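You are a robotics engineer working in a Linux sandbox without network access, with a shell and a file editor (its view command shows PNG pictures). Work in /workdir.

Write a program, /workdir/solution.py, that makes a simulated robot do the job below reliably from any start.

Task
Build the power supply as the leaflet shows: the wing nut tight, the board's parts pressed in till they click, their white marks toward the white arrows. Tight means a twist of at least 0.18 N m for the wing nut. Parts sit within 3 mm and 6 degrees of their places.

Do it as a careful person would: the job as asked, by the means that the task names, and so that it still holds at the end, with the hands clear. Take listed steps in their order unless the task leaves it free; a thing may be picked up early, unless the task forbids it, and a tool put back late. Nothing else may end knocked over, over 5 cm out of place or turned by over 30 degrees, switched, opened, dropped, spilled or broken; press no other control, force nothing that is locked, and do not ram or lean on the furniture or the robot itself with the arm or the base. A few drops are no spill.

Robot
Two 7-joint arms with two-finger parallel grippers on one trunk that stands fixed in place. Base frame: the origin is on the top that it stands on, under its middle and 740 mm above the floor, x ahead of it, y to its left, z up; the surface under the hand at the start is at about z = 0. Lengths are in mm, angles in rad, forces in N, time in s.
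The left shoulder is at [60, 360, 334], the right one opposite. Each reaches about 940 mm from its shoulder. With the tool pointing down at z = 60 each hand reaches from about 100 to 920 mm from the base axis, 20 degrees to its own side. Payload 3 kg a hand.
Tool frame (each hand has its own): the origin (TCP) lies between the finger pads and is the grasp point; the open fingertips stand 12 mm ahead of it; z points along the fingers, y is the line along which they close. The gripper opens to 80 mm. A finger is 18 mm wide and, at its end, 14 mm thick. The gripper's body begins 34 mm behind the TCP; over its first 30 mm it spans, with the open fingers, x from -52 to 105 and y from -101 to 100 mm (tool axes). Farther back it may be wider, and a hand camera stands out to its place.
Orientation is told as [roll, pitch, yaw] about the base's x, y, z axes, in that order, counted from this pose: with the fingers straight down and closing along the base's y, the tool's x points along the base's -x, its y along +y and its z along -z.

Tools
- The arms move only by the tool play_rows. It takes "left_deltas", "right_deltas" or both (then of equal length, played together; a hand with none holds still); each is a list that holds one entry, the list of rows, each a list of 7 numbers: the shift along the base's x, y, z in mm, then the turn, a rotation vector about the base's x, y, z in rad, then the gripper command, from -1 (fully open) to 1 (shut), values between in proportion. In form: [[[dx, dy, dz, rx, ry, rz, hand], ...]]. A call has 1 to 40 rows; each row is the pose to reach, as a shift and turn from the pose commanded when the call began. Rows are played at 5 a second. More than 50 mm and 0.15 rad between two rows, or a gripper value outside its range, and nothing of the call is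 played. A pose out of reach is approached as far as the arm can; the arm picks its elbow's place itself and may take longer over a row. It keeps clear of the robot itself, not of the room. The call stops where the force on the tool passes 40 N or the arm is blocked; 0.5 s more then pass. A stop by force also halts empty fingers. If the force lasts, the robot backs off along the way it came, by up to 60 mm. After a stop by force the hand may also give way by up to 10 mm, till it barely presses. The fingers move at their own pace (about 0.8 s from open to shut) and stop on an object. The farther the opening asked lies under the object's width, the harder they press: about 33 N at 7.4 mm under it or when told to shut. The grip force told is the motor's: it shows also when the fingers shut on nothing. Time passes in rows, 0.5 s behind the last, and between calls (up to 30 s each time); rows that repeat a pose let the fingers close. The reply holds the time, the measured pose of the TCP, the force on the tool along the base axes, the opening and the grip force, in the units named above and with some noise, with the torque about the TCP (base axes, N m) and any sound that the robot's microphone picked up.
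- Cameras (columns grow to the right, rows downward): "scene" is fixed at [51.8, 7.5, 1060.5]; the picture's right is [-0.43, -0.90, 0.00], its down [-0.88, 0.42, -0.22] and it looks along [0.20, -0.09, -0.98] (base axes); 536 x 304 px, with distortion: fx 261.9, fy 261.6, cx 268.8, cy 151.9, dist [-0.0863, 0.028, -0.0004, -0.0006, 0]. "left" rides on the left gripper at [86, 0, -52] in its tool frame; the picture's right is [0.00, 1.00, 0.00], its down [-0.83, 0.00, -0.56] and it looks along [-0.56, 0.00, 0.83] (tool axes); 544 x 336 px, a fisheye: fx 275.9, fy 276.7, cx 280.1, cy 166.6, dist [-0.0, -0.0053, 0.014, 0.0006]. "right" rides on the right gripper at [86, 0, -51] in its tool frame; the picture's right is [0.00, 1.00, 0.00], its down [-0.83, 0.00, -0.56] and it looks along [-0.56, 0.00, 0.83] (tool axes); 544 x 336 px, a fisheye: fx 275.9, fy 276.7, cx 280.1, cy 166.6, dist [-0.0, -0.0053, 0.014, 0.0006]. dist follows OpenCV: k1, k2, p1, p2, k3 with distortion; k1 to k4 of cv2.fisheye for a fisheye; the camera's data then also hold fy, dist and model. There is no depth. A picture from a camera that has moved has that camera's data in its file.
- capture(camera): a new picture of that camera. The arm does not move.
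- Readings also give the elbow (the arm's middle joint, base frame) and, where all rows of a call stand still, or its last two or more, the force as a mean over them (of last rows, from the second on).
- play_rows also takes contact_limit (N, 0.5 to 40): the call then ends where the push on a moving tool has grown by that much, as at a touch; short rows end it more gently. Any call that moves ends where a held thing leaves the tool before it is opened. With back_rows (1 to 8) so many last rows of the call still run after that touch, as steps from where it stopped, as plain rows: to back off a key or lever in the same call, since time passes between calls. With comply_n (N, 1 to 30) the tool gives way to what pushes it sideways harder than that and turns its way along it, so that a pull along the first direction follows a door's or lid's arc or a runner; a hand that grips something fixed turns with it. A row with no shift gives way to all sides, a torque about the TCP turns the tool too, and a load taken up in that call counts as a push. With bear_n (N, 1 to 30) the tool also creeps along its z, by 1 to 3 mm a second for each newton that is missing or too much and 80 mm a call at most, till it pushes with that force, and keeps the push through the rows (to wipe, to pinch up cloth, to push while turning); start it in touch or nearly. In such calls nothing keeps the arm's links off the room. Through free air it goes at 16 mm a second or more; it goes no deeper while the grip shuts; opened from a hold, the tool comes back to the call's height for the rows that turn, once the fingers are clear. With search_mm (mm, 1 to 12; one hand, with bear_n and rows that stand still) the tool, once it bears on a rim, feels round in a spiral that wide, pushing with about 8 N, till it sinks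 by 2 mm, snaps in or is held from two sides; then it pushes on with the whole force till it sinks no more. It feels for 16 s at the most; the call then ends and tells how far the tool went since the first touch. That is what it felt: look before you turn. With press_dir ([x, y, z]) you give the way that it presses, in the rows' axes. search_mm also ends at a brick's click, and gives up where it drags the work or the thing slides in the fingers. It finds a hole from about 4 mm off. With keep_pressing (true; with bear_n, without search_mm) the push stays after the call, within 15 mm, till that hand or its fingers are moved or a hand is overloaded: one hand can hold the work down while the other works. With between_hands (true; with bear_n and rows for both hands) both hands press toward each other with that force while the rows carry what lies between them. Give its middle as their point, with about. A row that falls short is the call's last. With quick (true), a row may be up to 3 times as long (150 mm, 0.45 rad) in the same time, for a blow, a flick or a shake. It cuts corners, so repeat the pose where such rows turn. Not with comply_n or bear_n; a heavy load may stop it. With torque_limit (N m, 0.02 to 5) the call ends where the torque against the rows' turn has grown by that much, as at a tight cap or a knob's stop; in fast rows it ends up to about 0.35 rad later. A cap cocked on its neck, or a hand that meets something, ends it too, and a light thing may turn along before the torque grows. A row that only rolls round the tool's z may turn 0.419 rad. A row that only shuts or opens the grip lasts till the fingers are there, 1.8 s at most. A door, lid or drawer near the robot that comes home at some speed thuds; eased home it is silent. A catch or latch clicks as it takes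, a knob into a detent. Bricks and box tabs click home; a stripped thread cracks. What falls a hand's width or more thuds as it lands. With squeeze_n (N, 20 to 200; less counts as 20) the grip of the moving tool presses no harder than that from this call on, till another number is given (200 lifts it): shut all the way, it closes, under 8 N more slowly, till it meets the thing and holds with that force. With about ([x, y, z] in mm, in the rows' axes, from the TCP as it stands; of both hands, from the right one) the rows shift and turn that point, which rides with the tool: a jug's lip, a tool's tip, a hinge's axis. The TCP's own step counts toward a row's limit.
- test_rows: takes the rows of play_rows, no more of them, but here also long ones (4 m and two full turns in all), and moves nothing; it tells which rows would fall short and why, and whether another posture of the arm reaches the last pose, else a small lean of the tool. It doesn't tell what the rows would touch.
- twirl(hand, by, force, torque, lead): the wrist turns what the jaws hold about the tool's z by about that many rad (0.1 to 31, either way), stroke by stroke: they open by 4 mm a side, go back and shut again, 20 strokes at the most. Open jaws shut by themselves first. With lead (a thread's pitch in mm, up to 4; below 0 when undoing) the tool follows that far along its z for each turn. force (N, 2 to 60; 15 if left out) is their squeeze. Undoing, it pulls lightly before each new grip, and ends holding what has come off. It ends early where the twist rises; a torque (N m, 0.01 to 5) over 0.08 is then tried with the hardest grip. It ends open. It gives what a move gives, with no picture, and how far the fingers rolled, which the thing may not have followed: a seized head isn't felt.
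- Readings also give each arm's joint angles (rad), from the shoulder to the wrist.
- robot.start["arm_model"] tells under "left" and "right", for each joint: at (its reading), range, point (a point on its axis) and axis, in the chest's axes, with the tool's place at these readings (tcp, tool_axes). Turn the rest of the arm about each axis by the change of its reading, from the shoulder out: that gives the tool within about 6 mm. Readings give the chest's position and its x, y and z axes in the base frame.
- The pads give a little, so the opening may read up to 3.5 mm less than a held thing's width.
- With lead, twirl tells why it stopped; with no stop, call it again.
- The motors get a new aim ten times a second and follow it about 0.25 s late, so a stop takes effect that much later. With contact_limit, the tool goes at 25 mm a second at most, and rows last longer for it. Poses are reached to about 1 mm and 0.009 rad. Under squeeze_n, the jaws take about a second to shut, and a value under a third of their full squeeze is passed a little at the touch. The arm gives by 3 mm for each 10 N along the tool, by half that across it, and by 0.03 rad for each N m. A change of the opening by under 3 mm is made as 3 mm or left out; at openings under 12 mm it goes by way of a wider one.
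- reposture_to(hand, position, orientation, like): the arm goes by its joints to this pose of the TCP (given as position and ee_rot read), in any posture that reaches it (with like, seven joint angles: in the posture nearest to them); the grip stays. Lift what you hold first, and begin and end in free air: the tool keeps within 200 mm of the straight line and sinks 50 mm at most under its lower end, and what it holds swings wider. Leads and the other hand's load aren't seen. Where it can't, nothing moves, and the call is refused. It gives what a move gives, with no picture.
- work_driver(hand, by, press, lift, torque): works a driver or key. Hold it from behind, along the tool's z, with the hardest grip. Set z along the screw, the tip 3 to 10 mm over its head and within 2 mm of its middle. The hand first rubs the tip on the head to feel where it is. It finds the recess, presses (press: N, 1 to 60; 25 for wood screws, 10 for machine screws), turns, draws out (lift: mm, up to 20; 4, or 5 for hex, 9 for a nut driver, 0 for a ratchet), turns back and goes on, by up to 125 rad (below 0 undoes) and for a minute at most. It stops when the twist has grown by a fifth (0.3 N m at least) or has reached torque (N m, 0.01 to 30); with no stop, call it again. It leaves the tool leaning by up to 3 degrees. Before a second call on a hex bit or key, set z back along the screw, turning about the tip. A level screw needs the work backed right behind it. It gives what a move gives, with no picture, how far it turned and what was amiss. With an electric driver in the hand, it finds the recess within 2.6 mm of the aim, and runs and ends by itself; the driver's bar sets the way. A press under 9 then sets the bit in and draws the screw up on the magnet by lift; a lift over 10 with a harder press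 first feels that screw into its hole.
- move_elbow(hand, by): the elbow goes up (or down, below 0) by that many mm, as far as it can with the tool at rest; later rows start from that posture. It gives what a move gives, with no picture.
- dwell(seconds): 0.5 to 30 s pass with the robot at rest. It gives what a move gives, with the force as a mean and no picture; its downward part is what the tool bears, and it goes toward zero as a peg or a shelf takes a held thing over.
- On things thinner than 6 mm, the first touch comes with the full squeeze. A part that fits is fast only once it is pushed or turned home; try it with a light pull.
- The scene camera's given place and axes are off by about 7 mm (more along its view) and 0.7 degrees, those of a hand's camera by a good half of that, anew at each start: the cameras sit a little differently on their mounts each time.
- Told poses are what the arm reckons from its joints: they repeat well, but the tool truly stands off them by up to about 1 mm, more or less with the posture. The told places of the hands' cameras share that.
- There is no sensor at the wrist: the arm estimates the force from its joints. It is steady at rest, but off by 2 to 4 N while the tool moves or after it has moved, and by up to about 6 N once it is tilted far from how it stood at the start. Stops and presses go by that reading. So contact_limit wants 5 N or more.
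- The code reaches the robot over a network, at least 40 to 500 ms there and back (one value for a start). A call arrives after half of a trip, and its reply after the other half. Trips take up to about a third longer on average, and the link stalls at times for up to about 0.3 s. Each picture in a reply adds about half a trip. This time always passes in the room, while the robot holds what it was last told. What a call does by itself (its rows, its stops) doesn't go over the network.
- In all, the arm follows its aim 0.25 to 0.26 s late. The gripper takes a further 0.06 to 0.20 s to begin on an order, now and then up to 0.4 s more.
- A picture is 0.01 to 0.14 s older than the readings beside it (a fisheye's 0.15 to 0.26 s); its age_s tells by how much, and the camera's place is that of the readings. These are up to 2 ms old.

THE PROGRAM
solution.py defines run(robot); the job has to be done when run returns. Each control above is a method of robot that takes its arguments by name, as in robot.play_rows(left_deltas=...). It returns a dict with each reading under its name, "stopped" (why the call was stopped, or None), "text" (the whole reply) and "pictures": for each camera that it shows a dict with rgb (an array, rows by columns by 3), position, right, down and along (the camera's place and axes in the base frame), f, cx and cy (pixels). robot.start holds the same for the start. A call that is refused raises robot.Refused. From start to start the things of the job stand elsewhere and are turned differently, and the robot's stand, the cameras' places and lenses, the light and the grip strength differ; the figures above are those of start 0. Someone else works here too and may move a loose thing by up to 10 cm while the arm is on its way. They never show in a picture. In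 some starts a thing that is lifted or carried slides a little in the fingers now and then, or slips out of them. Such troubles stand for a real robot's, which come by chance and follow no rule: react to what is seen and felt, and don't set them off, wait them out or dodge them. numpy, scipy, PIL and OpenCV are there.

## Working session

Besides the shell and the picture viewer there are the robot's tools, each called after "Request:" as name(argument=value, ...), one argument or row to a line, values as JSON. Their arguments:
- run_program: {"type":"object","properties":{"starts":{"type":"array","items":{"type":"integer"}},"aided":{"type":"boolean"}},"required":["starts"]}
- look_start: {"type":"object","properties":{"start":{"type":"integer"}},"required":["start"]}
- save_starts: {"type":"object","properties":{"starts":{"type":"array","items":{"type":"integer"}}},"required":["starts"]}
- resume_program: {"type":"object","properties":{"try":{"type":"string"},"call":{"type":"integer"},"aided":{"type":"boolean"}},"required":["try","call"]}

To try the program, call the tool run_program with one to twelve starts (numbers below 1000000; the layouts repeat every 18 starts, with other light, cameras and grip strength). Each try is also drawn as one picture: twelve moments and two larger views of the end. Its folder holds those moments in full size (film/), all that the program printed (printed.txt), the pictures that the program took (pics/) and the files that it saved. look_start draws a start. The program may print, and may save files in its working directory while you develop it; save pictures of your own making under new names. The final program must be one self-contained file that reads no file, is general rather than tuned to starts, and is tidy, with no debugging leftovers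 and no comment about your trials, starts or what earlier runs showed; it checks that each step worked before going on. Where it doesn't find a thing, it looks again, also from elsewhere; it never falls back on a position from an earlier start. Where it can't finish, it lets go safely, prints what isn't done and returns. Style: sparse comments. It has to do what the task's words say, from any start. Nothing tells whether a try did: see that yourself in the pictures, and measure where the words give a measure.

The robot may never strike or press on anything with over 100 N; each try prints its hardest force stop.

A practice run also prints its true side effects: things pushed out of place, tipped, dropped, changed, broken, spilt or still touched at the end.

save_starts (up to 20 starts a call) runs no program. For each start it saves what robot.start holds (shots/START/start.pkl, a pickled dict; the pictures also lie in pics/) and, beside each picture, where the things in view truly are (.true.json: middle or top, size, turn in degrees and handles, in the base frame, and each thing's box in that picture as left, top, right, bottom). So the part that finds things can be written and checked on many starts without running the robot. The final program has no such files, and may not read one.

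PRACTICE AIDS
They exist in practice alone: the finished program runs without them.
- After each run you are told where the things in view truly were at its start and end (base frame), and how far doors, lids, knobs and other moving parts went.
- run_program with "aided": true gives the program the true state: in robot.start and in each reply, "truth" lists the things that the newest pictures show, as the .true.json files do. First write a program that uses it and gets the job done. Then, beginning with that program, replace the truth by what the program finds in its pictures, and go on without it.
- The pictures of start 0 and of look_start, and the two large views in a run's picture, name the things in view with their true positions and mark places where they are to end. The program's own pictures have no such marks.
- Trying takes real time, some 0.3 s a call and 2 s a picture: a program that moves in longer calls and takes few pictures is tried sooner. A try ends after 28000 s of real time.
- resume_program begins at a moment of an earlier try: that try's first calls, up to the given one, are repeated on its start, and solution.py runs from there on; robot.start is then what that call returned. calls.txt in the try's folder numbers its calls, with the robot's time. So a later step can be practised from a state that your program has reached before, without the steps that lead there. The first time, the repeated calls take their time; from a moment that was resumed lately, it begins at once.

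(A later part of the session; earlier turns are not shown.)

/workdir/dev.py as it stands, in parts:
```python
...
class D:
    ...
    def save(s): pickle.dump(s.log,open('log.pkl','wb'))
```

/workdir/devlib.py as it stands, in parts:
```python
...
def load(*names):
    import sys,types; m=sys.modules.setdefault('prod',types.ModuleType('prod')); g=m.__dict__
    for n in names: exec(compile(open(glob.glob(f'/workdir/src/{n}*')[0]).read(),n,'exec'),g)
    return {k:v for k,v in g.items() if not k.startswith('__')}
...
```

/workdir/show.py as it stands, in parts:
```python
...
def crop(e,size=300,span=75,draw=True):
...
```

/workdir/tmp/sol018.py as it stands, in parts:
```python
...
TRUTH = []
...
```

View /workdir/runs/038_start74/film.png

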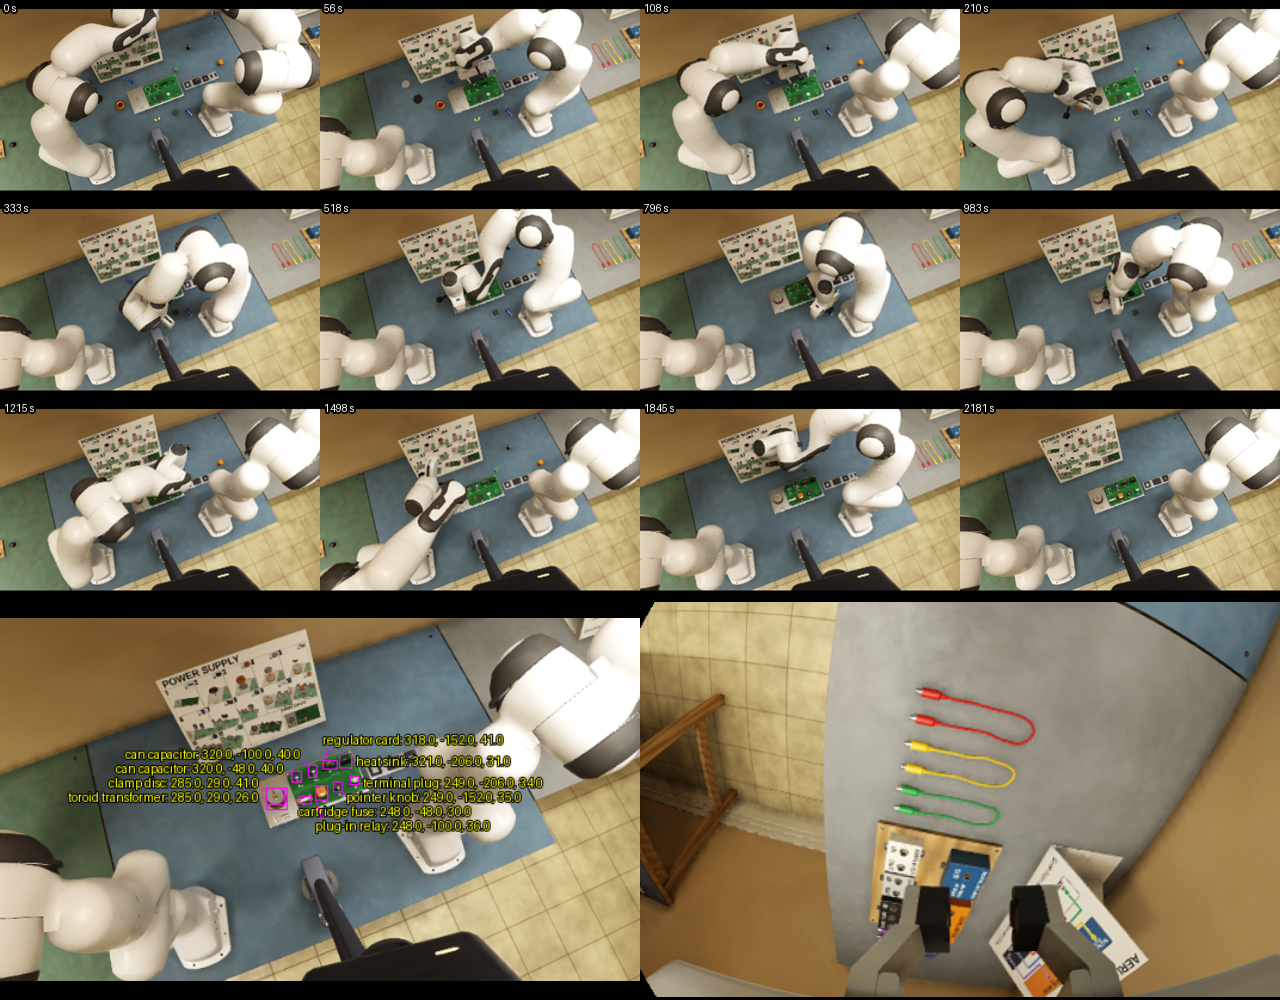

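```bash
cd /workdir && tail -10 runs/038_start74/calls.txt | cut -c1-260; ls runs/038_start74/pics | tail -30; cat src/55_motion.py; cat tmp/pics.py
```

```text
1073 2165.2 s play_rows
1074 2166.5 s play_rows
1075 2168.1 s play_rows
1076 2169.6 s play_rows
1077 2170.9 s play_rows
1078 2171.2 s capture
1079 2174.0 s reposture_to
1080 2176.6 s reposture_to
1081 2178.5 s reposture_to
1082 2180.5 s reposture_to
954_left.json
954_left.png
956_left.json
956_left.png
963_right.json
963_right.png
965_right.json
965_right.png
967_right.json
967_right.png
969_right.json
969_right.png
971_right.json
971_right.png
977_right.json
977_right.png
980_right.json
980_right.png
983_right.json
983_right.png
986_right.json
986_right.png
989_right.json
989_right.png
991_right.json
991_right.png
994_right.json
994_right.png
998_right.json
998_right.png

# ---------------------------------------------------------------- moving

MAST = np.array([[10, 0, 70], [-172, 0, 900]], float)
CEILING, BACK, SIDE_TABLES = 870, -560, Shape(1e3).box(0, 1740, 4000, 2000, 0, 290).box(0, -1740, 4000, 2000, 0, 290)
MAST_FOOT = Shape(12).box(-10, 0, 165, 60, 0, 100, "other").rod(0, 0, 100, 0, 60, "other")
ARM_FOOT = Shape(12).rod(0, 0, 150, 0, 150, taper=0.85).box(-85, 0, 140, 190, 0, 25).box(-70, 0, 140, 130, 0, 130)
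ARM_TRUNK = Shape(1e3).rod(0, 0, 190, 0, 400).box(-85, 0, 150, 220, 0, 130)
FIXTURES = [(MAST_FOOT, np.eye(4)), (ARM_FOOT, shift(60, 360)), (ARM_FOOT, shift(60, -360))]


class Motion:
    """Moves the arms without touching the room, the things on the bench or each other."""

    def __init__(self, robot):
        self.robot = robot
        self.arms = [Arm(hand, robot.start) for hand in HANDS]
        self.random = np.random.default_rng(0)
        self.reply, self.clicked = robot.start, False

    def bulk(self):
        """Rough shapes and places of all that stands in the room."""
        raise NotImplementedError

    def other(self, arm):
        return self.arms[1 - self.arms.index(arm)]

    def call(self, control, **arguments):
        try:
            self.reply = getattr(self.robot, control)(**arguments)
        except self.robot.Refused as refusal:
            raise Refusal(str(refusal)) from None
        self.clicked |= any(line.startswith("heard") and ("snap" in line or "click" in line)
                            for line in self.reply["text"].splitlines())
        readings = self.robot.dwell(seconds=1.5) if "left the tool" in self.reply["text"] else self.reply
        for arm in self.arms:
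            arm.read(readings)
            if any(f"the {arm.hand} " in line and "leant on" in line for line in self.reply["text"].splitlines()):
                arm.refused.append(arm.joints)
        "heard" in self.reply["text"] and debug("HEARD", said(self))
        for arm in self.arms:
            if arm.load and arm.opening < 0.4:
                debug("SLIPPED", said(self), arm.tool[:3, 3])
                arm.load, arm.aim = None, arm.tool
                raise Lost("it slipped out of the jaws")

    def fixed_distance(self, points):
        room = [points[..., 2], CEILING - points[..., 2], points[..., 0] - BACK, segment_distance(points, *MAST) - 30]
        return np.min(room + [shape.distance(place, points) for shape, place in
                              FIXTURES + [(SIDE_TABLES, np.eye(4))] + self.bulk()], 0)

    def base_room(self, centres, radii):
        """How far balls keep beyond the margin that the robot wants round the arms' bases."""
        return np.min([segment_distance(centres, arm.shoulder * (1, 1, 0), arm.shoulder) - radii
                       for arm in self.arms], (0, -1)) - BASE_MARGIN

    def clearance(self, arm, joints, with_hand=True, partner=None):
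        """The room that the arm has in each posture. `partner` is a planned posture of the other arm.

        The robot wants a margin between its links. The hand's room at the things is left out unless `with_hand`."""
        mate, joints = self.other(arm), np.atleast_2d(joints)
        (centres, radii), (theirs, their_radii) = arm.balls(joints), mate.balls(mate.joints if partner is None else partner)

        def gaps(first, others, sizes):
            return ball_gaps(centres[:, first:], radii[first:], others, sizes).min(1) - LINK_MARGIN

        outer = slice(FIRST_FREE, None if with_hand else FIRST_HAND)
        room = [(self.fixed_distance(centres[:, outer]) - radii[outer]).min(1),
                gaps(FIRST_FREE, theirs[:, :FIRST_HAND - 1], their_radii[:FIRST_HAND - 1]),
                gaps(FIRST_FOREARM, centres[:, :10], radii[:10]), gaps(FIRST_WRIST, centres[:, 10:15], radii[10:15]),
                ball_gaps(centres[:, outer], radii[outer], theirs[:, FIRST_HAND - 1:], their_radii[FIRST_HAND - 1:]).min(1)]
        wrist = slice(FIRST_WRIST, -1 if arm.load else None)
        room.append(self.base_room(centres[:, wrist], radii[wrist]))
        return np.min(room + [np.abs(joints - refused).max(1) * 200 - 25 for refused in arm.refused], 0)

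    def postures(self, arm, stations, partner=None):
        """Postures at the first station from which the tool can glide through the others: (cost, joints), best first.

        The other arm is taken to be parked, unless `partner` gives its posture."""
        partner = self.other(arm).parking(stations[0][:3, 3]) if partner is None else partner
        seeds = self.random.uniform(arm.low, arm.high, (150, 7))
        seeds[:60, [1, 3, 5]] = self.random.normal((0, 2.2, 1), 0.4, (60, 3))
        seeds[:60, [0, 2, 4]] *= 0.4
        seeds[60:120, 1:6] = self.random.normal(np.repeat(CRAMPED, 20, 0), (0.3, 0.4, 0.1, 0.3, 0.2))
        seeds[60:120:2, [2, 4]] *= -1
        seeds[0] = arm.joints
        first, good, nimble = arm.solve(stations[0], seeds)
        first, nimble = first[good], nimble[good]
        if not len(first):
            return []
        joints, slack = first, np.minimum(first - arm.low, arm.high - first)
        room = self.clearance(arm, first, partner=partner)
        for before, station in zip(stations, stations[1:]):
            distance, angle = gap(before, station)
            for step in blend(before, station, int(max(distance / 50, angle / 25)) + 1):
                moved, good, now_nimble = arm.solve(step, joints, 12)
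                good &= np.abs(moved - joints).max(1) < 0.7
                joints, nimble = moved, np.minimum(nimble, now_nimble)
                slack = np.minimum(slack, np.minimum(joints - arm.low, arm.high - joints))
                room = np.minimum(room, np.where(good, self.clearance(arm, joints, False, partner), -1))
        cost = (12 * np.sum(np.maximum(0.45 - slack, 0) ** 2, 1) + 60 * np.maximum(0.2 - nimble, 0) ** 2
                + (np.maximum(40 - room, 0) / 30) ** 2 + 0.04 * np.sum((first - arm.joints) ** 2, 1)
                + 0.12 * np.sum(first[:, [2, 4]] ** 2, 1) + 0.05 * first[:, 0] ** 2)
        order = [k for k in np.argsort(cost) if room[k] > 3 and slack[k].min() > 0.1 and nimble[k] > 0.04]
        return [(cost[k], first[k]) for k in order]

    def carrying_room(self, arm, joints):
        """Like the clearance, but it also keeps the load low over the mat, where it is found again if it slips."""
        x, y, z = arm.balls(joints)[0][:, -1].T
        return np.minimum(self.clearance(arm, joints), 25 + np.min([x - 120, 510 - np.abs(y), 340 - z], 0).clip(-70) / 4)

    def route(self, arm, goal, room, attempts):
        """Joint angles to pass on a clear way to the goal, or None."""
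        ends = np.array([arm.joints, goal])
        tight = room(arm, ends)

        def free(first, last):
            line = np.linspace(first, last, int(np.abs(last - first).max() / 0.03) + 2)
            away = np.abs(line[:, None] - ends).max(2)
            needed = np.minimum(25, (np.minimum(tight, 25) - 2 + 40 * np.maximum(away - 0.1, 0)).min(1))
            return all(np.all(room(arm, line[k::4]) > needed[k::4]) for k in (0, 2, 1, 3) if k < len(line))

        if free(*ends):
            return [goal]
        trees = [[(ends[0], None)], [(ends[1], None)]]
        for attempt in range(attempts):
            grown, target = trees[attempt % 2], trees[1 - attempt % 2]
            wish = np.clip(self.random.normal(ends[0] + self.random.random() * (ends[1] - ends[0]),
                                              0.3 + attempt / 400), arm.low + 0.1, arm.high - 0.1)
            near = min(grown, key=lambda node: np.sum((node[0] - wish) ** 2))
            node = (near[0] + (wish - near[0]) * min(1, 0.7 / np.abs(wish - near[0]).max()), near)
            if not free(near[0], node[0]):
                continue
            grown.append(node)
            across = min(target, key=lambda other: np.sum((other[0] - node[0]) ** 2))
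            if free(node[0], across[0]):
                head, tail = (node, across) if attempt % 2 == 0 else (across, node)
                way = lineage(head)[::-1] + lineage(tail)
                short = [0]
                while short[-1] < len(way) - 1:
                    here = short[-1]
                    short.append(next(k for k in range(len(way) - 1, here, -1)
                                      if k == here + 1 or free(way[here], way[k])))
                return [way[k] for k in short[1:]]
        return None

    def travel(self, arm, goal, target=None):
        """Goes to a posture through free air; False if there is no way."""
        for _ in range(3):
            way = arm.load and self.route(arm, goal, self.carrying_room, 500) or self.route(arm, goal, self.clearance, 1200)
            if way is None:
                debug("no route", arm.joints, goal)
                return False
            stops = np.vstack([np.linspace(first, last, int(np.abs((last - first) * SWING).max()) + 2)[1:]
                               for first, last in zip([arm.joints] + way, way)])
            if all(self.reposture(arm, joints, target if k == len(stops) - 1 else None)
                   for k, joints in enumerate(stops)):
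                return True
        return False

    def reposture(self, arm, joints, target=None, splits=1):
        target = arm.tool_at(joints) if target is None else target
        axes = (target @ DOWN)[:3, :3]
        angles = [np.arctan2(axes[2, 1], axes[2, 2]), -np.arcsin(np.clip(axes[2, 0], -1, 1)), np.arctan2(axes[1, 0], axes[0, 0])]
        try:
            self.call("reposture_to", hand=arm.hand, position=target[:3, 3].tolist(),
                      orientation=[float(angle) for angle in angles], like=joints.tolist())
        except Refusal:
            debug("refused", arm.hand, arm.joints, joints, self.other(arm).joints, self.clearance(arm, joints))
            arm.refused += [joints] * (splits == 0)
            return (splits > 0 and self.reposture(arm, (arm.joints + joints) / 2, None, splits - 1)
                    and self.reposture(arm, joints, target, splits - 1))
        arrived = gap(arm.tool, target)[0] < 4 and not self.reply["stopped"]
        (not arrived or np.abs(arm.joints - joints).max() > 0.2) and debug("reposture off", arm.hand, self.reply["stopped"], gap(arm.tool, target), arm.joints - joints, joints)
        arm.aim = target if arrived else arm.tool
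        if self.reply["stopped"]:
            raise Trouble("the arm met something on its way")
        return arrived

    def reach(self, arm, stations, options=None):
        """Brings the tool to the first station, in a posture that suits the others; False if it cannot.

        The other arm makes way, unless it holds something."""
        mate, tried = self.other(arm), []
        options = self.postures(arm, stations, mate.joints if mate.load else None) if options is None else options
        if options and not mate.load:
            self.park(mate, stations[0][:3, 3])
        for _, joints in options:
            if len(tried) < 3 and all(np.abs(joints - old).max() > 0.8 for old in tried):
                if self.travel(arm, joints, stations[0]):
                    return True
                tried.append(joints)
        return False

    def park(self, arm, spot=np.zeros(3)):
        """Takes the arm out of the way of the other one, which is to work at that spot."""
        goal = arm.parking(spot)
        if np.abs(arm.joints - goal).max() > 0.2 and not self.travel(arm, goal):
            self.glide(arm, shift(z=60) @ arm.aim)
            self.travel(arm, goal)

    def play(self, arm, targets, opening=None, **options):
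        """Plays one row for each pose. Gives why the call was stopped, or None."""
        if opening is not None:
            arm.asked = opening
        grip = float(np.clip(1 - arm.asked / 40, -1, 1))
        rows = [[*(target[:3, 3] - arm.aim[:3, 3]).tolist(),
                 *Rotation.from_matrix(target[:3, :3] @ arm.aim[:3, :3].T).as_rotvec().tolist(), grip]
                for target in targets]
        self.call("play_rows", **{arm.hand + "_deltas": [rows]}, **options)
        distance, angle = gap(arm.tool, targets[-1])
        astray = self.reply["stopped"] or "bear_n" in options or distance > 6 or angle > 2
        astray and not options and debug("astray", self.reply["stopped"], distance, angle, arm.joints)
        arm.aim = arm.tool if astray else targets[-1]
        return self.reply["stopped"]

    def glide(self, arm, target, step=30, opening=None, **options):
        """Moves the tool in a straight line, by `step` in each row. Tells whether it got there."""
        distance, angle = gap(arm.aim, target)
        count = min(int(max(distance / step, angle / 7)) + 1, 38)
        self.play(arm, blend(arm.aim, target, count) + [target], opening, **options)
        return arm.aim is target

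    def move(self, arm, target, step=30):
        if not self.glide(arm, target, step):
            raise Trouble("the hand did not get where it should")

    def jaws(self, arm, opening):
        self.play(arm, [arm.aim] * 3, opening)

    def look(self, arm):
        shot = self.robot.capture(camera=arm.hand)
        picture = shot["pictures"][arm.hand]
        tool = pose(arm.tool[:3, 3], camera_pose(picture)[:3, :3] @ TOLD_MOUNT[:3, :3].T)
        view = View(picture, arm.hand, tool, arm.mount, arm.opening, arm.balance)
        record(view, picture, self, shot)
        return view


LINK_MARGIN, BASE_MARGIN = 15, 99
CRAMPED = [(0.3, -0.8, 2.7, 1.8, 0.3), (0.5, 0.3, 2.7, 2.6, -0.25), (1.4, -1.1, 2.7, 1.4, 1.8)]    # for work near the base
SWING = np.array([1.1, 1.1, 1.1, 1.1, 0.8, 0.8, 0.3])
TOLD_MOUNT = shift(86.5, 0, -51.7) @ turn("y", -34.2) @ turn("z", 90)


def blend(first, last, count):
    turning = Rotation.from_matrix(last[:3, :3] @ first[:3, :3].T).as_rotvec()
    return [pose(first[:3, 3] + (last[:3, 3] - first[:3, 3]) * share,
                 Rotation.from_rotvec(turning * share).as_matrix() @ first[:3, :3])
            for share in np.arange(1, count + 1) / count]


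def lineage(node):
    return [] if node is None else [node[0]] + lineage(node[1])


def viewpoint(spot, yaw, tilt, distance):
    """The tool's pose at which the camera looks at the spot, `tilt` degrees off the vertical."""
    camera = turn("z", yaw) @ turn("y", 34.2 - tilt) @ DOWN @ pose(axes=TOLD_MOUNT[:3, :3])
    return shift(*spot) @ camera @ shift(z=-distance) @ inverse(TOLD_MOUNT)

import sys,glob,json,numpy as np
from PIL import Image,ImageDraw
run,lo,hi=sys.argv[1],int(sys.argv[2]),int(sys.argv[3]); W=int(sys.argv[4]) if len(sys.argv)>4 else 200
fs=[f for f in sorted(glob.glob(f'runs/{run}/pics/*.png')) if lo<=int(f.split('/')[-1].split('_')[0])<=hi]
n=7; S=200
im=Image.new('RGB',(n*S,S*((len(fs)+n-1)//n)))
for k,f in enumerate(fs):
    p=Image.open(f).convert('RGB'); j=json.load(open(f[:-4]+'.json'))
    c=(280,190); p=p.crop((c[0]-W//2,c[1]-W//2,c[0]+W//2,c[1]+W//2)).resize((S,S),Image.BICUBIC) if W else p.resize((S,S*336//544))
    ImageDraw.Draw(p).text((2,2),f.split('/')[-1][:5]+' '+str(np.round(j['position']).astype(int)),fill='yellow')
    im.paste(p,(k%n*S,k//n*S))
im.save('tmp/a.png')
```

```bash
cd /workdir && python - <<'E'
from PIL import Image
import glob
fs=[glob.glob(f'runs/038_start74/pics/{n}_*.png')[0] for n in (1063,1068,1070,1078)]
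im=Image.new('RGB',(1400,1000))
for k,f in enumerate(fs):
    p=Image.open(f).convert('RGB').crop((140,100,420,300)).resize((700,500),Image.BICUBIC)
    im.paste(p,(k%2*700,k//2*500))
im.save('tmp/a.png');print(fs)
E
grep -h "press\|HEARD\|touch\|relieve\|== " runs/037_start*/dbg.txt | grep -A6 "== plug" | cut -c1-220 | head -70
```

```text
  . == plug 235 1475.2
  . touch 7.97 [ 0.55 -0.37] [0.1 1.1 1.9] ["stopped in row 5 (left hand): the force on the tool changed by as much as was asked; the commanded pose now lies on the row's line, as far along as th"]
  . HEARD ['the left tool went since the first touch: [0.0, 0.3, -7.0]', 'heard: snap', 'stopped in row 4 (left hand): it sank and bears again, or is held from two sides; the commanded pose is now the measured one']
  . search 0.27 [ 0.23 -0.03] [ 0.9 -0.1  0.6] ['the left tool went since the first touch: [0.0, 0.3, -7.0]', 'heard: snap', 'stopped in row 4 (left hand): it sank and bears again, or is held from two sides; the commande
  . press 0.07 [ 0.13 -0.43] [-3.8 11.7 31.2] 23.0 []
  . relieve [-0.2  3.1  8.4]
  . relieve [0.3 0.8 2.9]
--
  . == plug 233 1590.7
  . touch 8.32 [ 1.41 -0.43] [0.  0.3 1.9] ["stopped in row 5 (left hand): the force on the tool changed by as much as was asked; the commanded pose now lies on the row's line, as far along as th"]
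  . HEARD ['the left tool went since the first touch: [0.2, -0.4, -6.5]', 'heard: snap', 'stopped in row 4 (left hand): it sank and bears again, or is held from two sides; the commanded pose is now the measured one']
  . search 1.12 [ 1.19 -0.12] [0.5 0.1 1. ] ['the left tool went since the first touch: [0.2, -0.4, -6.5]', 'heard: snap', 'stopped in row 4 (left hand): it sank and bears again, or is held from two sides; the commanded 
  . press 0.82 [ 1.59 -0.31] [-3.7 13.9 31.3] 13.9 []
  . relieve [-1.2  4.4 10. ]
  . relieve [-0.8  2.3  5.2]
--
  . == plug 152 1176.2
  . touch 7.32 [-0.27 -0.61] [-0.4  1.6  2.3] ["stopped in row 5 (left hand): the force on the tool changed by as much as was asked; the commanded pose now lies on the row's line, as far along as th"]
  . HEARD ['the left tool went since the first touch: [0.2, 0.5, -7.3]', 'heard: snap', 'stopped in row 4 (left hand): it sank and bears again, or is held from two sides; the commanded pose is now the measured one']
  . search -0.48 [-0.39  0.01] [0.6 0.6 2. ] ['the left tool went since the first touch: [0.2, 0.5, -7.3]', 'heard: snap', 'stopped in row 4 (left hand): it sank and bears again, or is held from two sides; the commanded 
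  . press -0.78 [-0.49 -0.4 ] [-5.3 12.1 31.5] 23.2 []
  . relieve [-1.4  3.7  9.2]
  . relieve [-0.1  1.6  4. ]
--
  . == plug 183 1312.6
  . touch 7.3 [ 1.07 -0.08] [-1.   1.6 -1.4] ["stopped in row 5 (left hand): the force on the tool changed by as much as was asked; the commanded pose now lies on the row's line, as far along as th"]
  . HEARD ['the left tool went since the first touch: [0.2, 0.1, -6.8]', 'heard: snap', 'stopped in row 4 (left hand): it sank and bears again, or is held from two sides; the commanded pose is now the measured one']
  . search 0.5 [ 0.82 -0.33] [-0.2  1.4  0.2] ['the left tool went since the first touch: [0.2, 0.1, -6.8]', 'heard: snap', 'stopped in row 4 (left hand): it sank and bears again, or is held from two sides; the commanded
  . press 0.2 [ 1.12 -0.44] [-5.3 12.6 31.4] 14.0 []
  . relieve [-1.4  4.8  7.9]
  . relieve [-0.5  2.5  2.3]
--
  . == plug 573 2882.0
  . touch 5.92 [ 0.66 -0.31] [ 0.3 -3.2 -2.9] ["stopped in row 6 (left hand): the force on the tool changed by as much as was asked; the commanded pose now lies on the row's line, as far along as th"]
  . HEARD ['heard: snap']
  . press 0.03 [ 0.72 -0.25] [-4.9  7.8 29.7] 14.1 ['heard: snap']
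  . relieve [ 0.  -0.8  6.7]
  . == seat 33 108.1
  . touch 1.08 [-0.2  0.7] [-0.1  0.   4.2] []
--
  . == plug 193 1497.5
  . touch 5.9 [1.05 0.16] [ 3.3 -0.9  0.6] ["stopped in row 6 (left hand): the force on the tool changed by as much as was asked; the commanded pose now lies on the row's line, as far along as th"]
  . HEARD ['heard: snap']
  . press 0.3 [ 1.36 -0.04] [ 0.3  8.8 30.1] 14.3 ['heard: snap']
  . relieve [ 3.9 -1.6  7.5]
  . relieve [ 3.8 -1.2  3. ]Traceback (most recent call last):
  File "<stdin>", line 3, in <module>
IndexError: list index out of range
```

View /workdir/tmp/a.png

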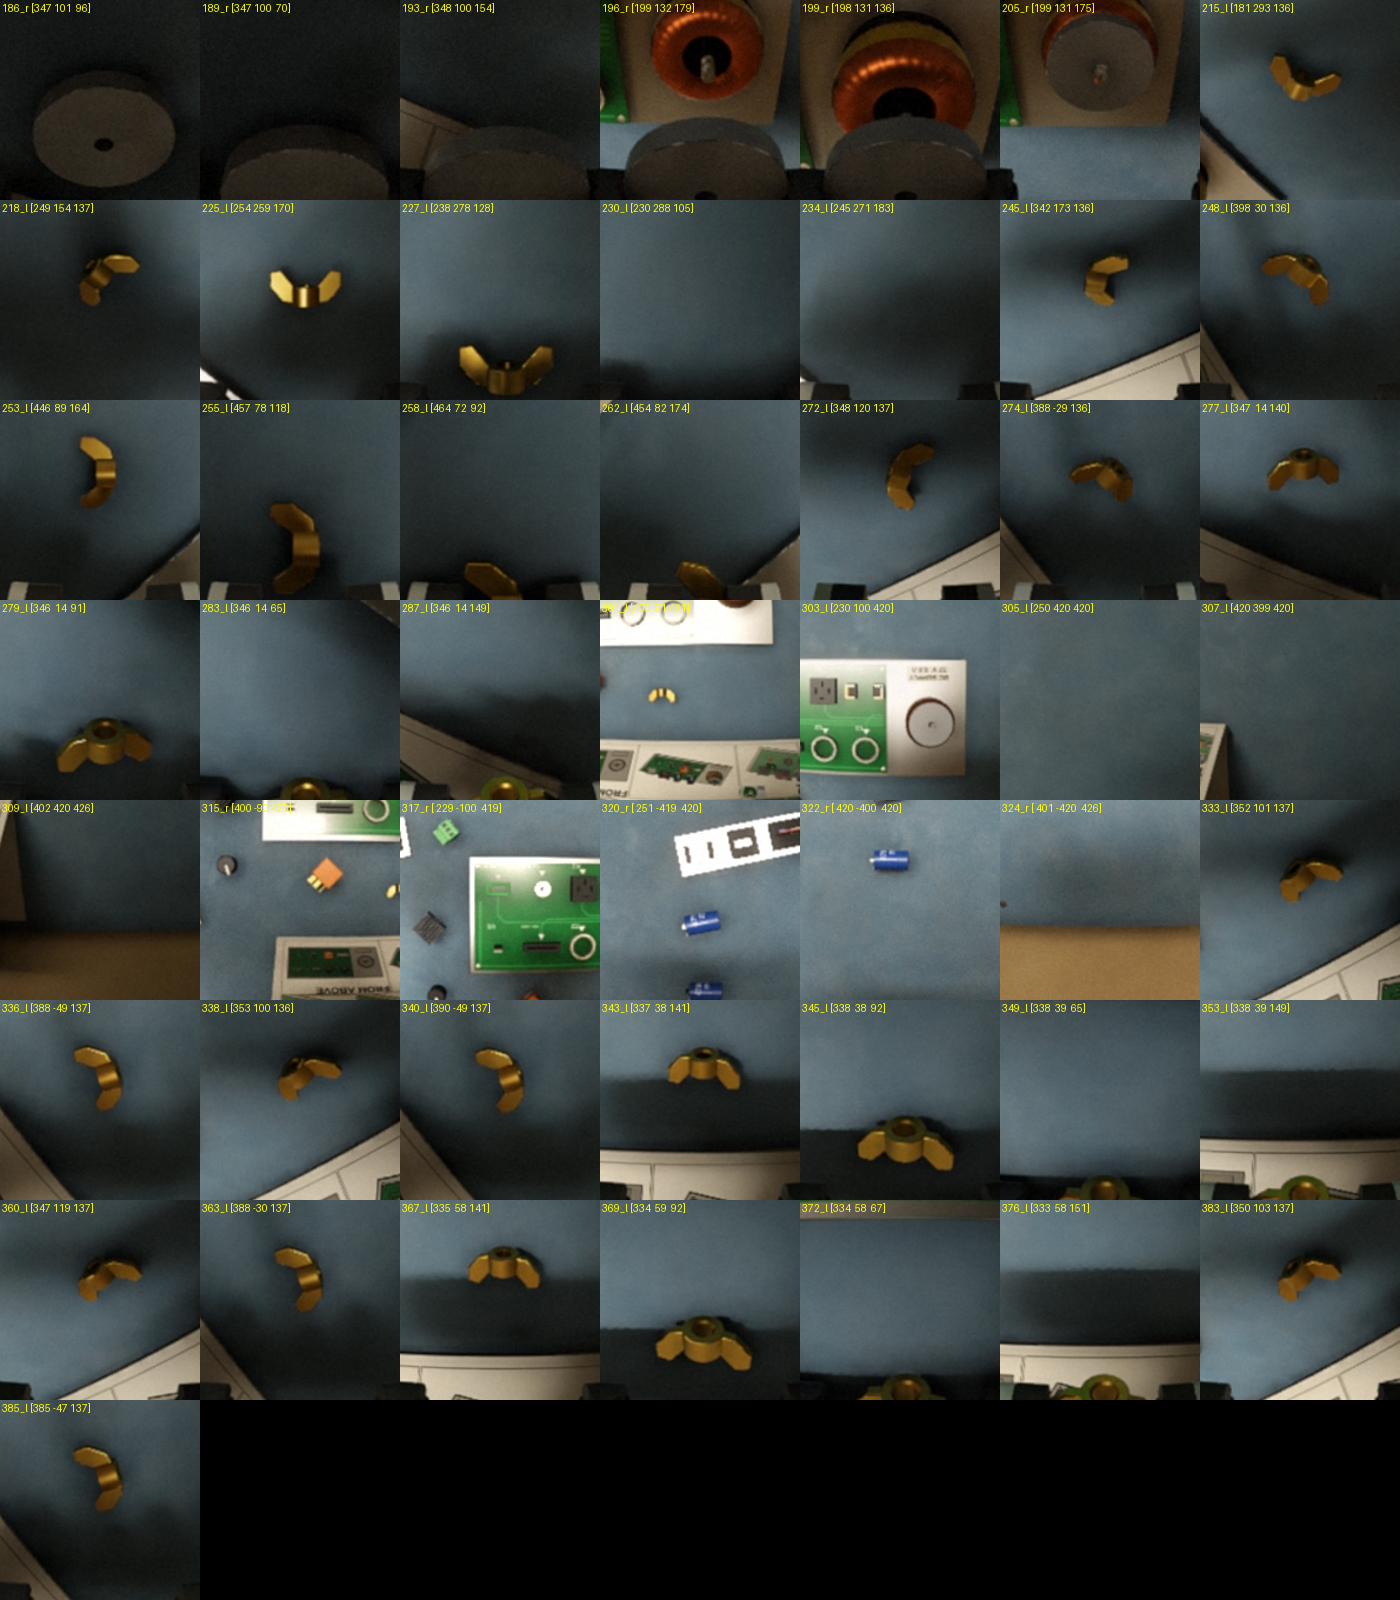

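```bash
cd /workdir && ls runs/038_start74/pics | grep png | sort -n | tail -22; grep -c . runs/038_start74/calls.txt; head -5 runs/038_start74/calls.txt; sed -n 1,12p src/25_models.py >/dev/null; cat src/27_parts.py
```

```text
1072_left.png
1079_right.png
1081_right.png
1083_right.png
1086_right.png
1088_right.png
1094_left.png
1096_left.png
1098_left.png
1100_left.png
1103_left.png
1105_left.png
1108_left.png
1112_left.png
1117_left.png
1121_right.png
1123_right.png
1126_right.png
1134_right.png
1143_right.png
1145_right.png
1153_right.png
1082
1 1.5 s play_rows
2 2.7 s play_rows
3 5.2 s reposture_to
4 7.1 s reposture_to
5 8.8 s reposture_to


# Each part's frame lies in its middle, with z up as it is fitted and its white mark toward -x.

def with_bore(shape, diameter, low, high, paint="hole"):
    return shape.mark(circle(0, 0, diameter / 2, 12), low, paint).mark(circle(0, 0, diameter / 2, 12), high, paint)


def seat_shape():
    return with_bore(Shape().rod(0, 0, 57.9, -8, -4.4, "black").rod(0, 0, 20.6, -4.4, 7.8, "black"), 6.5, -8, 7.8)


def toroid_shape():
    shape = Shape().rod(0, 0, 58.8, -6.2, 6.2, "yellow")
    for half in (np.eye(4), turn("x", 180)):
        shape.rod(0, 0, 58.4, 6.2, 10.8, "copper", half, 0.97).rod(0, 0, 56.6, 10.8, 13.8, "copper", half, 0.875)
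        shape.mark(circle(0, 0, 12.3), 13.8, "other", half)
    return shape


def disc_shape():
    return with_bore(Shape().rod(0, 0, 49.8, -1, 7.5, "grey").rod(0, 0, 19.7, -7.5, -1, "grey"), 6.4, -7.5, 7.5)


def nut_shape():
    shape = with_bore(Shape(3).rod(0, 0, 13.6, -8.4, 0.6, "brass"), 6.7, -8.4, 0.6, "other")
    wing = np.array([(5.8, -8.1), (11, -6.2), (17, 0.5), (16.8, 6.9), (12.2, 8.5), (5.8, 0.9)])
    return shape.prism(wing, -1.45, 1.45, "brass", SIDE).prism(wing * (-1, 1), -1.45, 1.45, "brass", SIDE)


def capacitor_shape():
    shape = Shape().rod(0, 0, 25, -22.7, 16.2, "blue").rod(0, 0, 25, 16.2, 18.6, "blue", taper=0.85)
    shape.prism([(-11.86, 4.87), (-12.71, 1.66), (-12.71, -1.66), (-11.86, -4.87)], -22.1, 16.2, "white")
    shape.mark(circle(0, 0, 10.63), 18.6, "black").mark(rectangle(-9, 0, 5.05, 8.45), 18.8, "white")
    return shape.box(0, 5, 3.8, 1.1, 18.6, 23.2, "steel").box(0, -5, 3.8, 1.1, 18.6, 23.2, "steel")


def card_shape():
    shape = Shape().box(0, 0, 1.7, 43.8, -13.4, 21, "red").box(0, 0, 1.7, 35.7, -20.6, -13.4, "brass")
    shape.mark(rectangle(0, 16.5, 14, 8), -0.95, "white", SIDE)
    return shape.box(-3, -12.6, 4.4, 8.5, -8.5, 0.5, "blue").box(-2.1, 7.5, 2.6, 18.7, -6.5, 0.5, "black")


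def sink_shape():
    shape = Shape().box(0, 0, 9.1, 29.8, -15, 15, "black")
    for y in np.linspace(-14.2, 14.2, 7):
        shape.box(0, y, 20.8, 1.6, -15, 15, "black")
    return shape.mark(rectangle(0, 0, 5.1, 10.8), -15, "hole").mark(rectangle(0, 0, 5.1, 10.8), 15, "hole")


def fuse_shape():
    shape = Shape().rod(0, 0, 9.7, -9.6, 9.6, "white", FRONT)
    return shape.rod(0, 0, 10.2, 9.6, 19.1, "steel", FRONT).rod(0, 0, 10.2, -19.1, -9.6, "steel", FRONT)


def relay_shape():
    shape = Shape().box(0, 0, 27.5, 27.5, -7.8, 17.9, "orange")
    shape.mark(rectangle(0, 13.5, 14.2, 8), -13.9, "white", SIDE).mark(rectangle(-10.6, 0, 6.3, 14.2), 18, "white")
    for blade in ((8.6, 0, 1, 6.1), (-8.1, 0, 6.1, 1), (0, 8.6, 6.1, 1), (0, -8.6, 6.1, 1)):
        shape.box(*blade, -17.9, -7.8, "brass")
    return shape


def knob_shape():
    shape = Shape().rod(0, 0, 23.7, -9.6, 8, "black").rod(0, 0, 23.7, 8, 9.7, "black", taper=0.9)
    shape.mark(circle(0, 0, 3.4, 12), -9.6, "hole")
    return shape.box(-6.65, 0, 11.6, 3, 9.4, 9.95, "white").box(-11.8, 0, 1.2, 3, -6.1, 9.7, "white")


def plug_shape():
    shape = Shape().box(0, 0, 14.6, 23.5, -3.3, 12.9, "green").box(-5.9, 0, 3.3, 10, 10.9, 13.2, "white")
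    shape.prism([(3.9, -10.3), (3.9, 10.3), (-1.3, 10.3), (-3.9, 7.7), (-3.9, -7.7), (-1.3, -10.3)], -12.9, -3.3, "green")
    for y in (-7.6, 0, 7.6):
        shape.mark(rectangle(y, 4.3, 4.2, 5.8), 7.4, "black", SIDE).mark(circle(1.3, y, 2.5, 12), 13, "steel")
    return shape


@dataclass(eq=False)
class Pinch:
    """Opposite faces to close on. `yaws` turn the closing line about the z of `frame`; a cylinder has none."""
    yaws: tuple
    width: float
    breadth: float
    low: float
    high: float
    frame: np.ndarray = field(default_factory=pose)
    least_depth: float = 1.5    # of the faces' middle beyond the TCP


def by_ends(length, breadth, height, middle=0.0):
    return Pinch(ACROSS_Y, length, breadth, -height, height, shift(z=middle) @ ON_EDGE)


@dataclass(eq=False)
class Kind:
    shape: Shape
    bulk: Shape
    rests: list             # ways to lie on the bench, the usual one first
    pinches: list
    seated: float           # height of its middle when it is home
    travel: float           # from its first touch to home
    spins: tuple = (0,)     # turns about z that change only its marks
    ends: tuple = (np.eye(4),)      # the same, end for end
    alike: tuple = (np.eye(4),)     # turns that change nothing that shows
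    round: bool = False
    most_lean: float = 0    # of the hand that fits it
    mark_seen: float = -2   # a held part's mark shows if the cosine of its angle from the hand's camera is over this

    @cached_property
    def guises(self):
        return [end @ turn("z", spin) for end in self.ends for spin in self.spins]


ALL_ROUND, FINE, SQUARE = (), tuple(range(0, 360, 10)), (0, 90, 180, 270)
ACROSS_X, ACROSS_Y = (90, 270), (0, 180)
UPRIGHT, INVERTED, ON_BACK, ON_FACE, ON_EDGE = np.eye(4), turn("x", 180), turn("y", -90), turn("y", 90), turn("x", 90)
HALF_TURNS = (np.eye(4), turn("z", 180))
KINDS = {
    "seat": Kind(seat_shape(), Shape().rod(0, 0, 57.5, -8, -4.4).rod(0, 0, 20.4, -4.4, 7.8),
                 [UPRIGHT, INVERTED @ turn("y", 28)],
                 [Pinch(ALL_ROUND, 20.4, 0, -4, 7.8), Pinch(ALL_ROUND, 57.5, 0, -8, -4.4)], 15.5, 51.5, round=True),
    "toroid": Kind(toroid_shape(), Shape().rod(0, 0, 58, -14, 14), [UPRIGHT, ON_FACE],
                   [Pinch(ALL_ROUND, 58, 0, -7, 7)], 25.6, 47.4, alike=(UPRIGHT, INVERTED), round=True),
    "disc": Kind(disc_shape(), Shape().rod(0, 0, 50, -1.5, 7.5).rod(0, 0, 19.7, -7.5, -1.5), [UPRIGHT, INVERTED],
                 [Pinch(ALL_ROUND, 50, 0, -1.5, 7.5)], 41.5, 25, round=True),
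    "nut": Kind(nut_shape(), nut_shape(), [ON_FACE, UPRIGHT, INVERTED, *(ON_FACE @ turn("z", roll) for roll in (-11, 11))],
                [Pinch(ACROSS_X, 13.4, 0, -8.4, 0.6), Pinch((0, 180, 11, 191, -11, 169), 34.2, 0, 0.5, 7),
                 by_ends(12, 4, 5, -2.4)], 57.4, 10, alike=HALF_TURNS, round=True),
    "capacitor": Kind(capacitor_shape(), Shape().rod(0, 0, 24, -23.2, 18.4).box(0, 0, 4, 11, 18.4, 23.5), [ON_FACE, UPRIGHT],
                      [Pinch(ALL_ROUND, 24, 0, -23, 18), by_ends(46.6, 3, 5)], 40, 9.6, spins=FINE,
                      ends=(UPRIGHT, shift(z=-4.1) @ INVERTED), mark_seen=0.2),
    "card": Kind(card_shape(), Shape().box(0, 0, 1.7, 44, -21, 21).box(-3, 0, 4.5, 34, -9, 7), [UPRIGHT, ON_FACE, ON_BACK],
                 [Pinch(ACROSS_X, 1.7, 20, 8, 21), Pinch(ACROSS_Y, 44, 0.8, -13, 21),
                  Pinch(ACROSS_Y, 33.7, 1.2, -8, 0, shift(-2), 11.5)], 41.1, 7.2, spins=(0, 180), most_lean=20),
    "sink": Kind(sink_shape(), Shape().box(0, 0, 21, 30, -15, 15), [ON_FACE, UPRIGHT, ON_EDGE],
                 [Pinch(ACROSS_X, 21, 15, -15, 15), Pinch(ACROSS_Y, 30, 10, -15, 15), by_ends(30, 10, 14)], 31, 19.7,
                 alike=HALF_TURNS + (INVERTED, turn("y", 180))),
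    "fuse": Kind(fuse_shape(), Shape().rod(0, 0, 10, -19, 19, "other", FRONT), [UPRIGHT],
                 [Pinch(ACROSS_X, 10, 9.5, 0, 0), Pinch(ACROSS_Y, 38.2, 3, -3, 3)], 29.6, 6, alike=HALF_TURNS),
    "relay": Kind(relay_shape(), Shape().box(0, 0, 27.5, 27.5, -8, 18).box(0, 0, 22, 18, -18, -8), [ON_FACE, UPRIGHT, INVERTED],
                  [Pinch(SQUARE, 27.5, 13, -7.8, 17.9), by_ends(35.8, 8, 8)], 35.5, 10.1, spins=SQUARE),
    "knob": Kind(knob_shape(), Shape().rod(0, 0, 23.5, -9.6, 9.8), [UPRIGHT, ON_FACE, INVERTED],
                 [Pinch(ALL_ROUND, 23.5, 0, -9.6, 9.3), by_ends(19.2, 8, 8)], 35.3, 13.2, spins=FINE,
                 ends=(UPRIGHT, INVERTED), mark_seen=-0.3),
    "plug": Kind(plug_shape(), Shape().box(0, 0, 14.6, 23.5, -3.3, 13.2).box(0, 0, 7.8, 20.6, -13, -3.3),
                 [ON_FACE, ON_EDGE, INVERTED],
                 [Pinch(ACROSS_X, 14.6, 11, -3.3, 12.9), Pinch(ACROSS_Y, 23.5, 7, -3.3, 12.9),
                  Pinch(ACROSS_Y, 20.6, 2.5, -12.9, -3.3), by_ends(26, 3.5, 10)], 31, 8.7, spins=(0, 180)),
}
STEPS = [("seat", "stud"), ("toroid", "stud"), ("disc", "stud"), ("nut", "stud"), ("capacitor", "C1"), ("capacitor", "C2"),
         ("card", "card"), ("sink", "sink"), ("fuse", "fuse"), ("relay", "relay"), ("knob", "knob"), ("plug", "plug")]
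```

```bash
cd /workdir && python - <<'E'
from PIL import Image
import glob,json
fs=[glob.glob(f'runs/038_start74/pics/{n}_*.png')[0] for n in (1134,1143,1145,1153)]
im=Image.new('RGB',(1400,1000))
for k,f in enumerate(fs):
    p=Image.open(f).convert('RGB').crop((126,110,434,330)).resize((700,500),Image.BICUBIC)
    im.paste(p,(k%2*700,k//2*500)); print(f,json.load(open(f[:-4]+'.json'))['position'])
im.save('tmp/a.png')
E
```

```text
runs/038_start74/pics/1134_right.png [312.6, -105.7, 144.2]
runs/038_start74/pics/1143_right.png [248.4, -292.6, 155.8]
runs/038_start74/pics/1145_right.png [246.8, -293.2, 110.4]
runs/038_start74/pics/1153_right.png [246.6, -293.1, 171.3]
```

View /workdir/tmp/a.png

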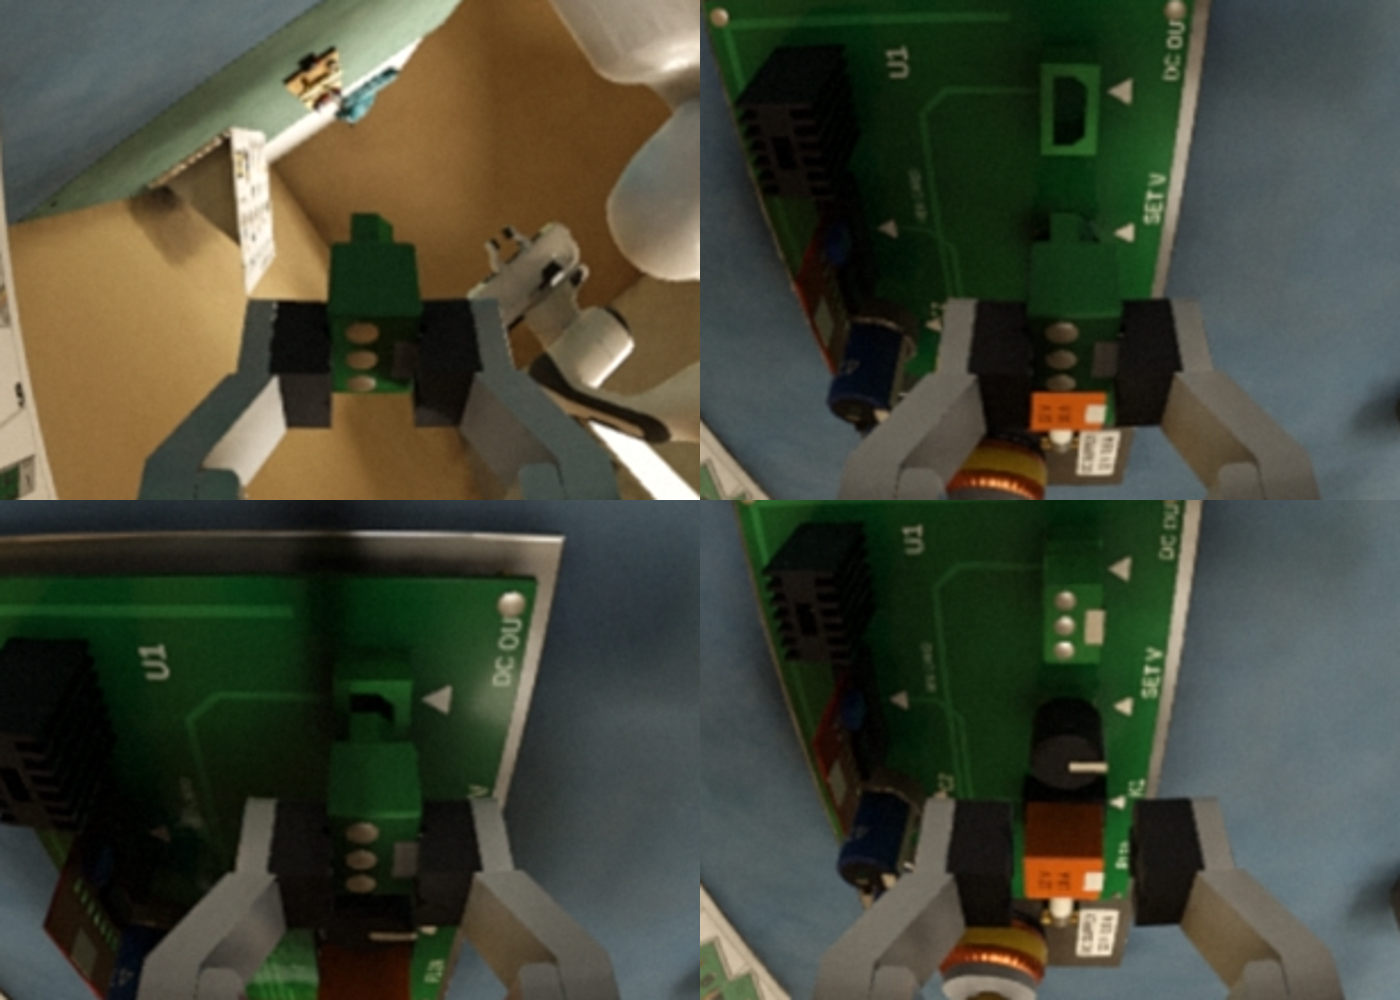

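```bash
cd /workdir && cp solution.py old/final_b.py && cat > solution.py <<'E'
import numpy as np
def run(robot):
    def tell(tag, r):
        print("##", tag, r["time"]); print("\n".join(l for l in r["text"].splitlines() if not l.startswith("left") and "chest" not in l and "joint" not in l))
    def plug():
        t = robot.capture(camera="right").get("truth")
        print("   TRUTH", [x for x in t if "plug" in str(x.get("name")) and "relay" not in str(x.get("name"))])
    tell("start", robot.start)
    row = lambda z, g=1: [0, 0, z, 0, 0, 0, g]
    r = robot.play_rows(right_deltas=[[row(0)] * 10], bear_n=30, press_dir=[0, 0, -1]); tell("press", r); plug()
    for _ in range(2):
        f = r["right_wrist_force"][2]
        if f > 7:
            r = robot.play_rows(right_deltas=[[row(0.3 * f - 0.5)] * 3]); tell("relieve", r); plug()
    r = robot.play_rows(right_deltas=[[row(0, 0.3)] * 3]); tell("open", r); plug()
    r = robot.play_rows(right_deltas=[[row(z, 0.3) for z in (7, 14, 20, 20)]]); tell("up", r); plug()
E
```

```text
(no output)
```

Request:
resume_program(
  try="038_start74",
  call=1072,
  aided=true,
)

```text
start 74: the program ran to its end; ended at 2174 s after 6 calls; force stops 1, the hardest at 50 N; side effects: none; picture: runs/039_start74/film.png
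truly, at the start (base frame, mm): transformer seat middle [381.0, 259.0, 8.0], turned 14.0 degrees; toroid transformer middle [290.0, 140.0, 14.0], turned -106.0 degrees; clamp disc middle [497.0, 302.0, 8.0], turned 46.0 degrees; wing nut middle [133.0, -35.0, 7.0], turned 92.0 degrees; can capacitor middle [419.0, 48.0, 13.0], turned 49.0 degrees; can capacitor middle [104.0, -224.0, 13.0], turned -158.0 degrees; regulator card middle [261.0, -345.0, 35.0], turned -91.0 degrees; heat sink middle [132.0, -149.0, 11.0], turned 92.0 degrees; cartridge fuse middle [159.0, -464.0, 5.0], turned 117.0 degrees; plug-in relay middle [325.0, -534.0, 14.0], turned 88.0 degrees; pointer knob middle [502.0, -393.0, 10.0], turned -6.0 degrees; terminal plug middle [386.0, -259.0, 8.0], turned -76.0 degrees; power supply leaflet middle [571.0, 5.0, 133.0], turned -89.0 degrees; power supply chassis middle [285.0, -80.0, 30.0], turned -90.0 degrees; parts holder middle [264.0, -373.0, 11.0], turned -91.0 degrees
truly, at the end (base frame, mm): transformer seat middle [284.0, 30.0, 16.0], turned -75.0 degrees; toroid transformer middle [285.0, 30.0, 26.0], turned -165.0 degrees; clamp disc middle [284.0, 29.0, 41.0], turned 70.0 degrees; can capacitor middle [320.0, -48.0, 40.0], turned -92.0 degrees; regulator card middle [318.0, -153.0, 41.0], turned -90.0 degrees; heat sink middle [321.0, -206.0, 31.0], turned 90.0 degrees; cartridge fuse middle [248.0, -48.0, 30.0], turned 90.0 degrees; plug-in relay middle [248.0, -101.0, 36.0], turned -90.0 degrees; pointer knob middle [248.0, -153.0, 35.0], turned -90.0 degrees; terminal plug middle [232.0, 980.0, 8.0], turned 0.0 degrees; power supply chassis middle [284.0, -83.0, 30.0], turned -90.0 degrees; parts holder middle [264.0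, -373.0, 11.0], turned -91.0 degrees; power supply leaflet middle [571.0, 5.0, 133.0], turned -89.0 degrees
## start 2167.3
time: 2167.3
right_position: [248.1, -206.1, 45.3]
right_ee_rot: [-0.033, -0.014, 1.573]
right_wrist_force: [-0.4, 0.4, -0.4]
right_moment: [-0.06, -0.09, 0.09]
right_width: 0.0
right_grip_force: 24.9
right_elbow: [169.1, -253.1, 623.0]
## press 2168.9
time: 2168.9
right_position: [248.1, -206.9, 39.6]
right_ee_rot: [-0.041, -0.009, 1.572]
right_wrist_force: [-0.7, -0.1, 5.4]
right_mean force: [-1.18, 0.02, 13.0]
right_moment: [-0.17, -0.09, -0.05]
right_width: 0.0
right_grip_force: 0.0
right_elbow: [159.3, -238.0, 621.1]
stops so far: 1, the hardest at 50 N
stopped in row 4 (right hand): the force on the tool passed its limit at 50 N (the readings are from after the stop); the commanded pose is now the measured one
   TRUTH [{'name': 'terminal plug', 'centre': [232.0, 980.0, 8.0], 'size': [24.0, 15.0, 26.0], 'yaw': 0.0, 'tilt': 90, 'foot_top_z': [0.0, 15.0]}]
## open 2171.2
time: 2171.2
right_position: [248.0, -206.8, 41.3]
right_ee_rot: [-0.04, -0.012, 1.573]
right_wrist_force: [-1.0, -0.8, -0.4]
right_mean force: [-0.93, -0.75, -0.37]
right_moment: [-0.05, -0.16, 0.12]
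right_width: 28.1
right_grip_force: 0.0
right_elbow: [159.0, -241.8, 622.1]
stops so far: 1, the hardest at 50 N
   TRUTH [{'name': 'terminal plug', 'centre': [232.0, 980.0, 8.0], 'size': [24.0, 15.0, 26.0], 'yaw': 0.0, 'tilt': 90, 'foot_top_z': [0.0, 15.0]}]
## up 2173.1
time: 2173.1
right_position: [249.1, -206.5, 61.7]
right_ee_rot: [-0.042, -0.01, 1.573]
right_wrist_force: [-0.2, 0.2, -1.2]
right_moment: [-0.01, -0.18, 0.05]
right_width: 28.1
right_grip_force: 0.1
right_elbow: [176.1, -278.1, 627.9]
stops so far: 1, the hardest at 50 N
   TRUTH [{'name': 'terminal plug', 'centre': [232.0, 980.0, 8.0], 'size': [24.0, 15.0, 26.0], 'yaw': 0.0, 'tilt': 90, 'foot_top_z': [0.0, 15.0]}]
```

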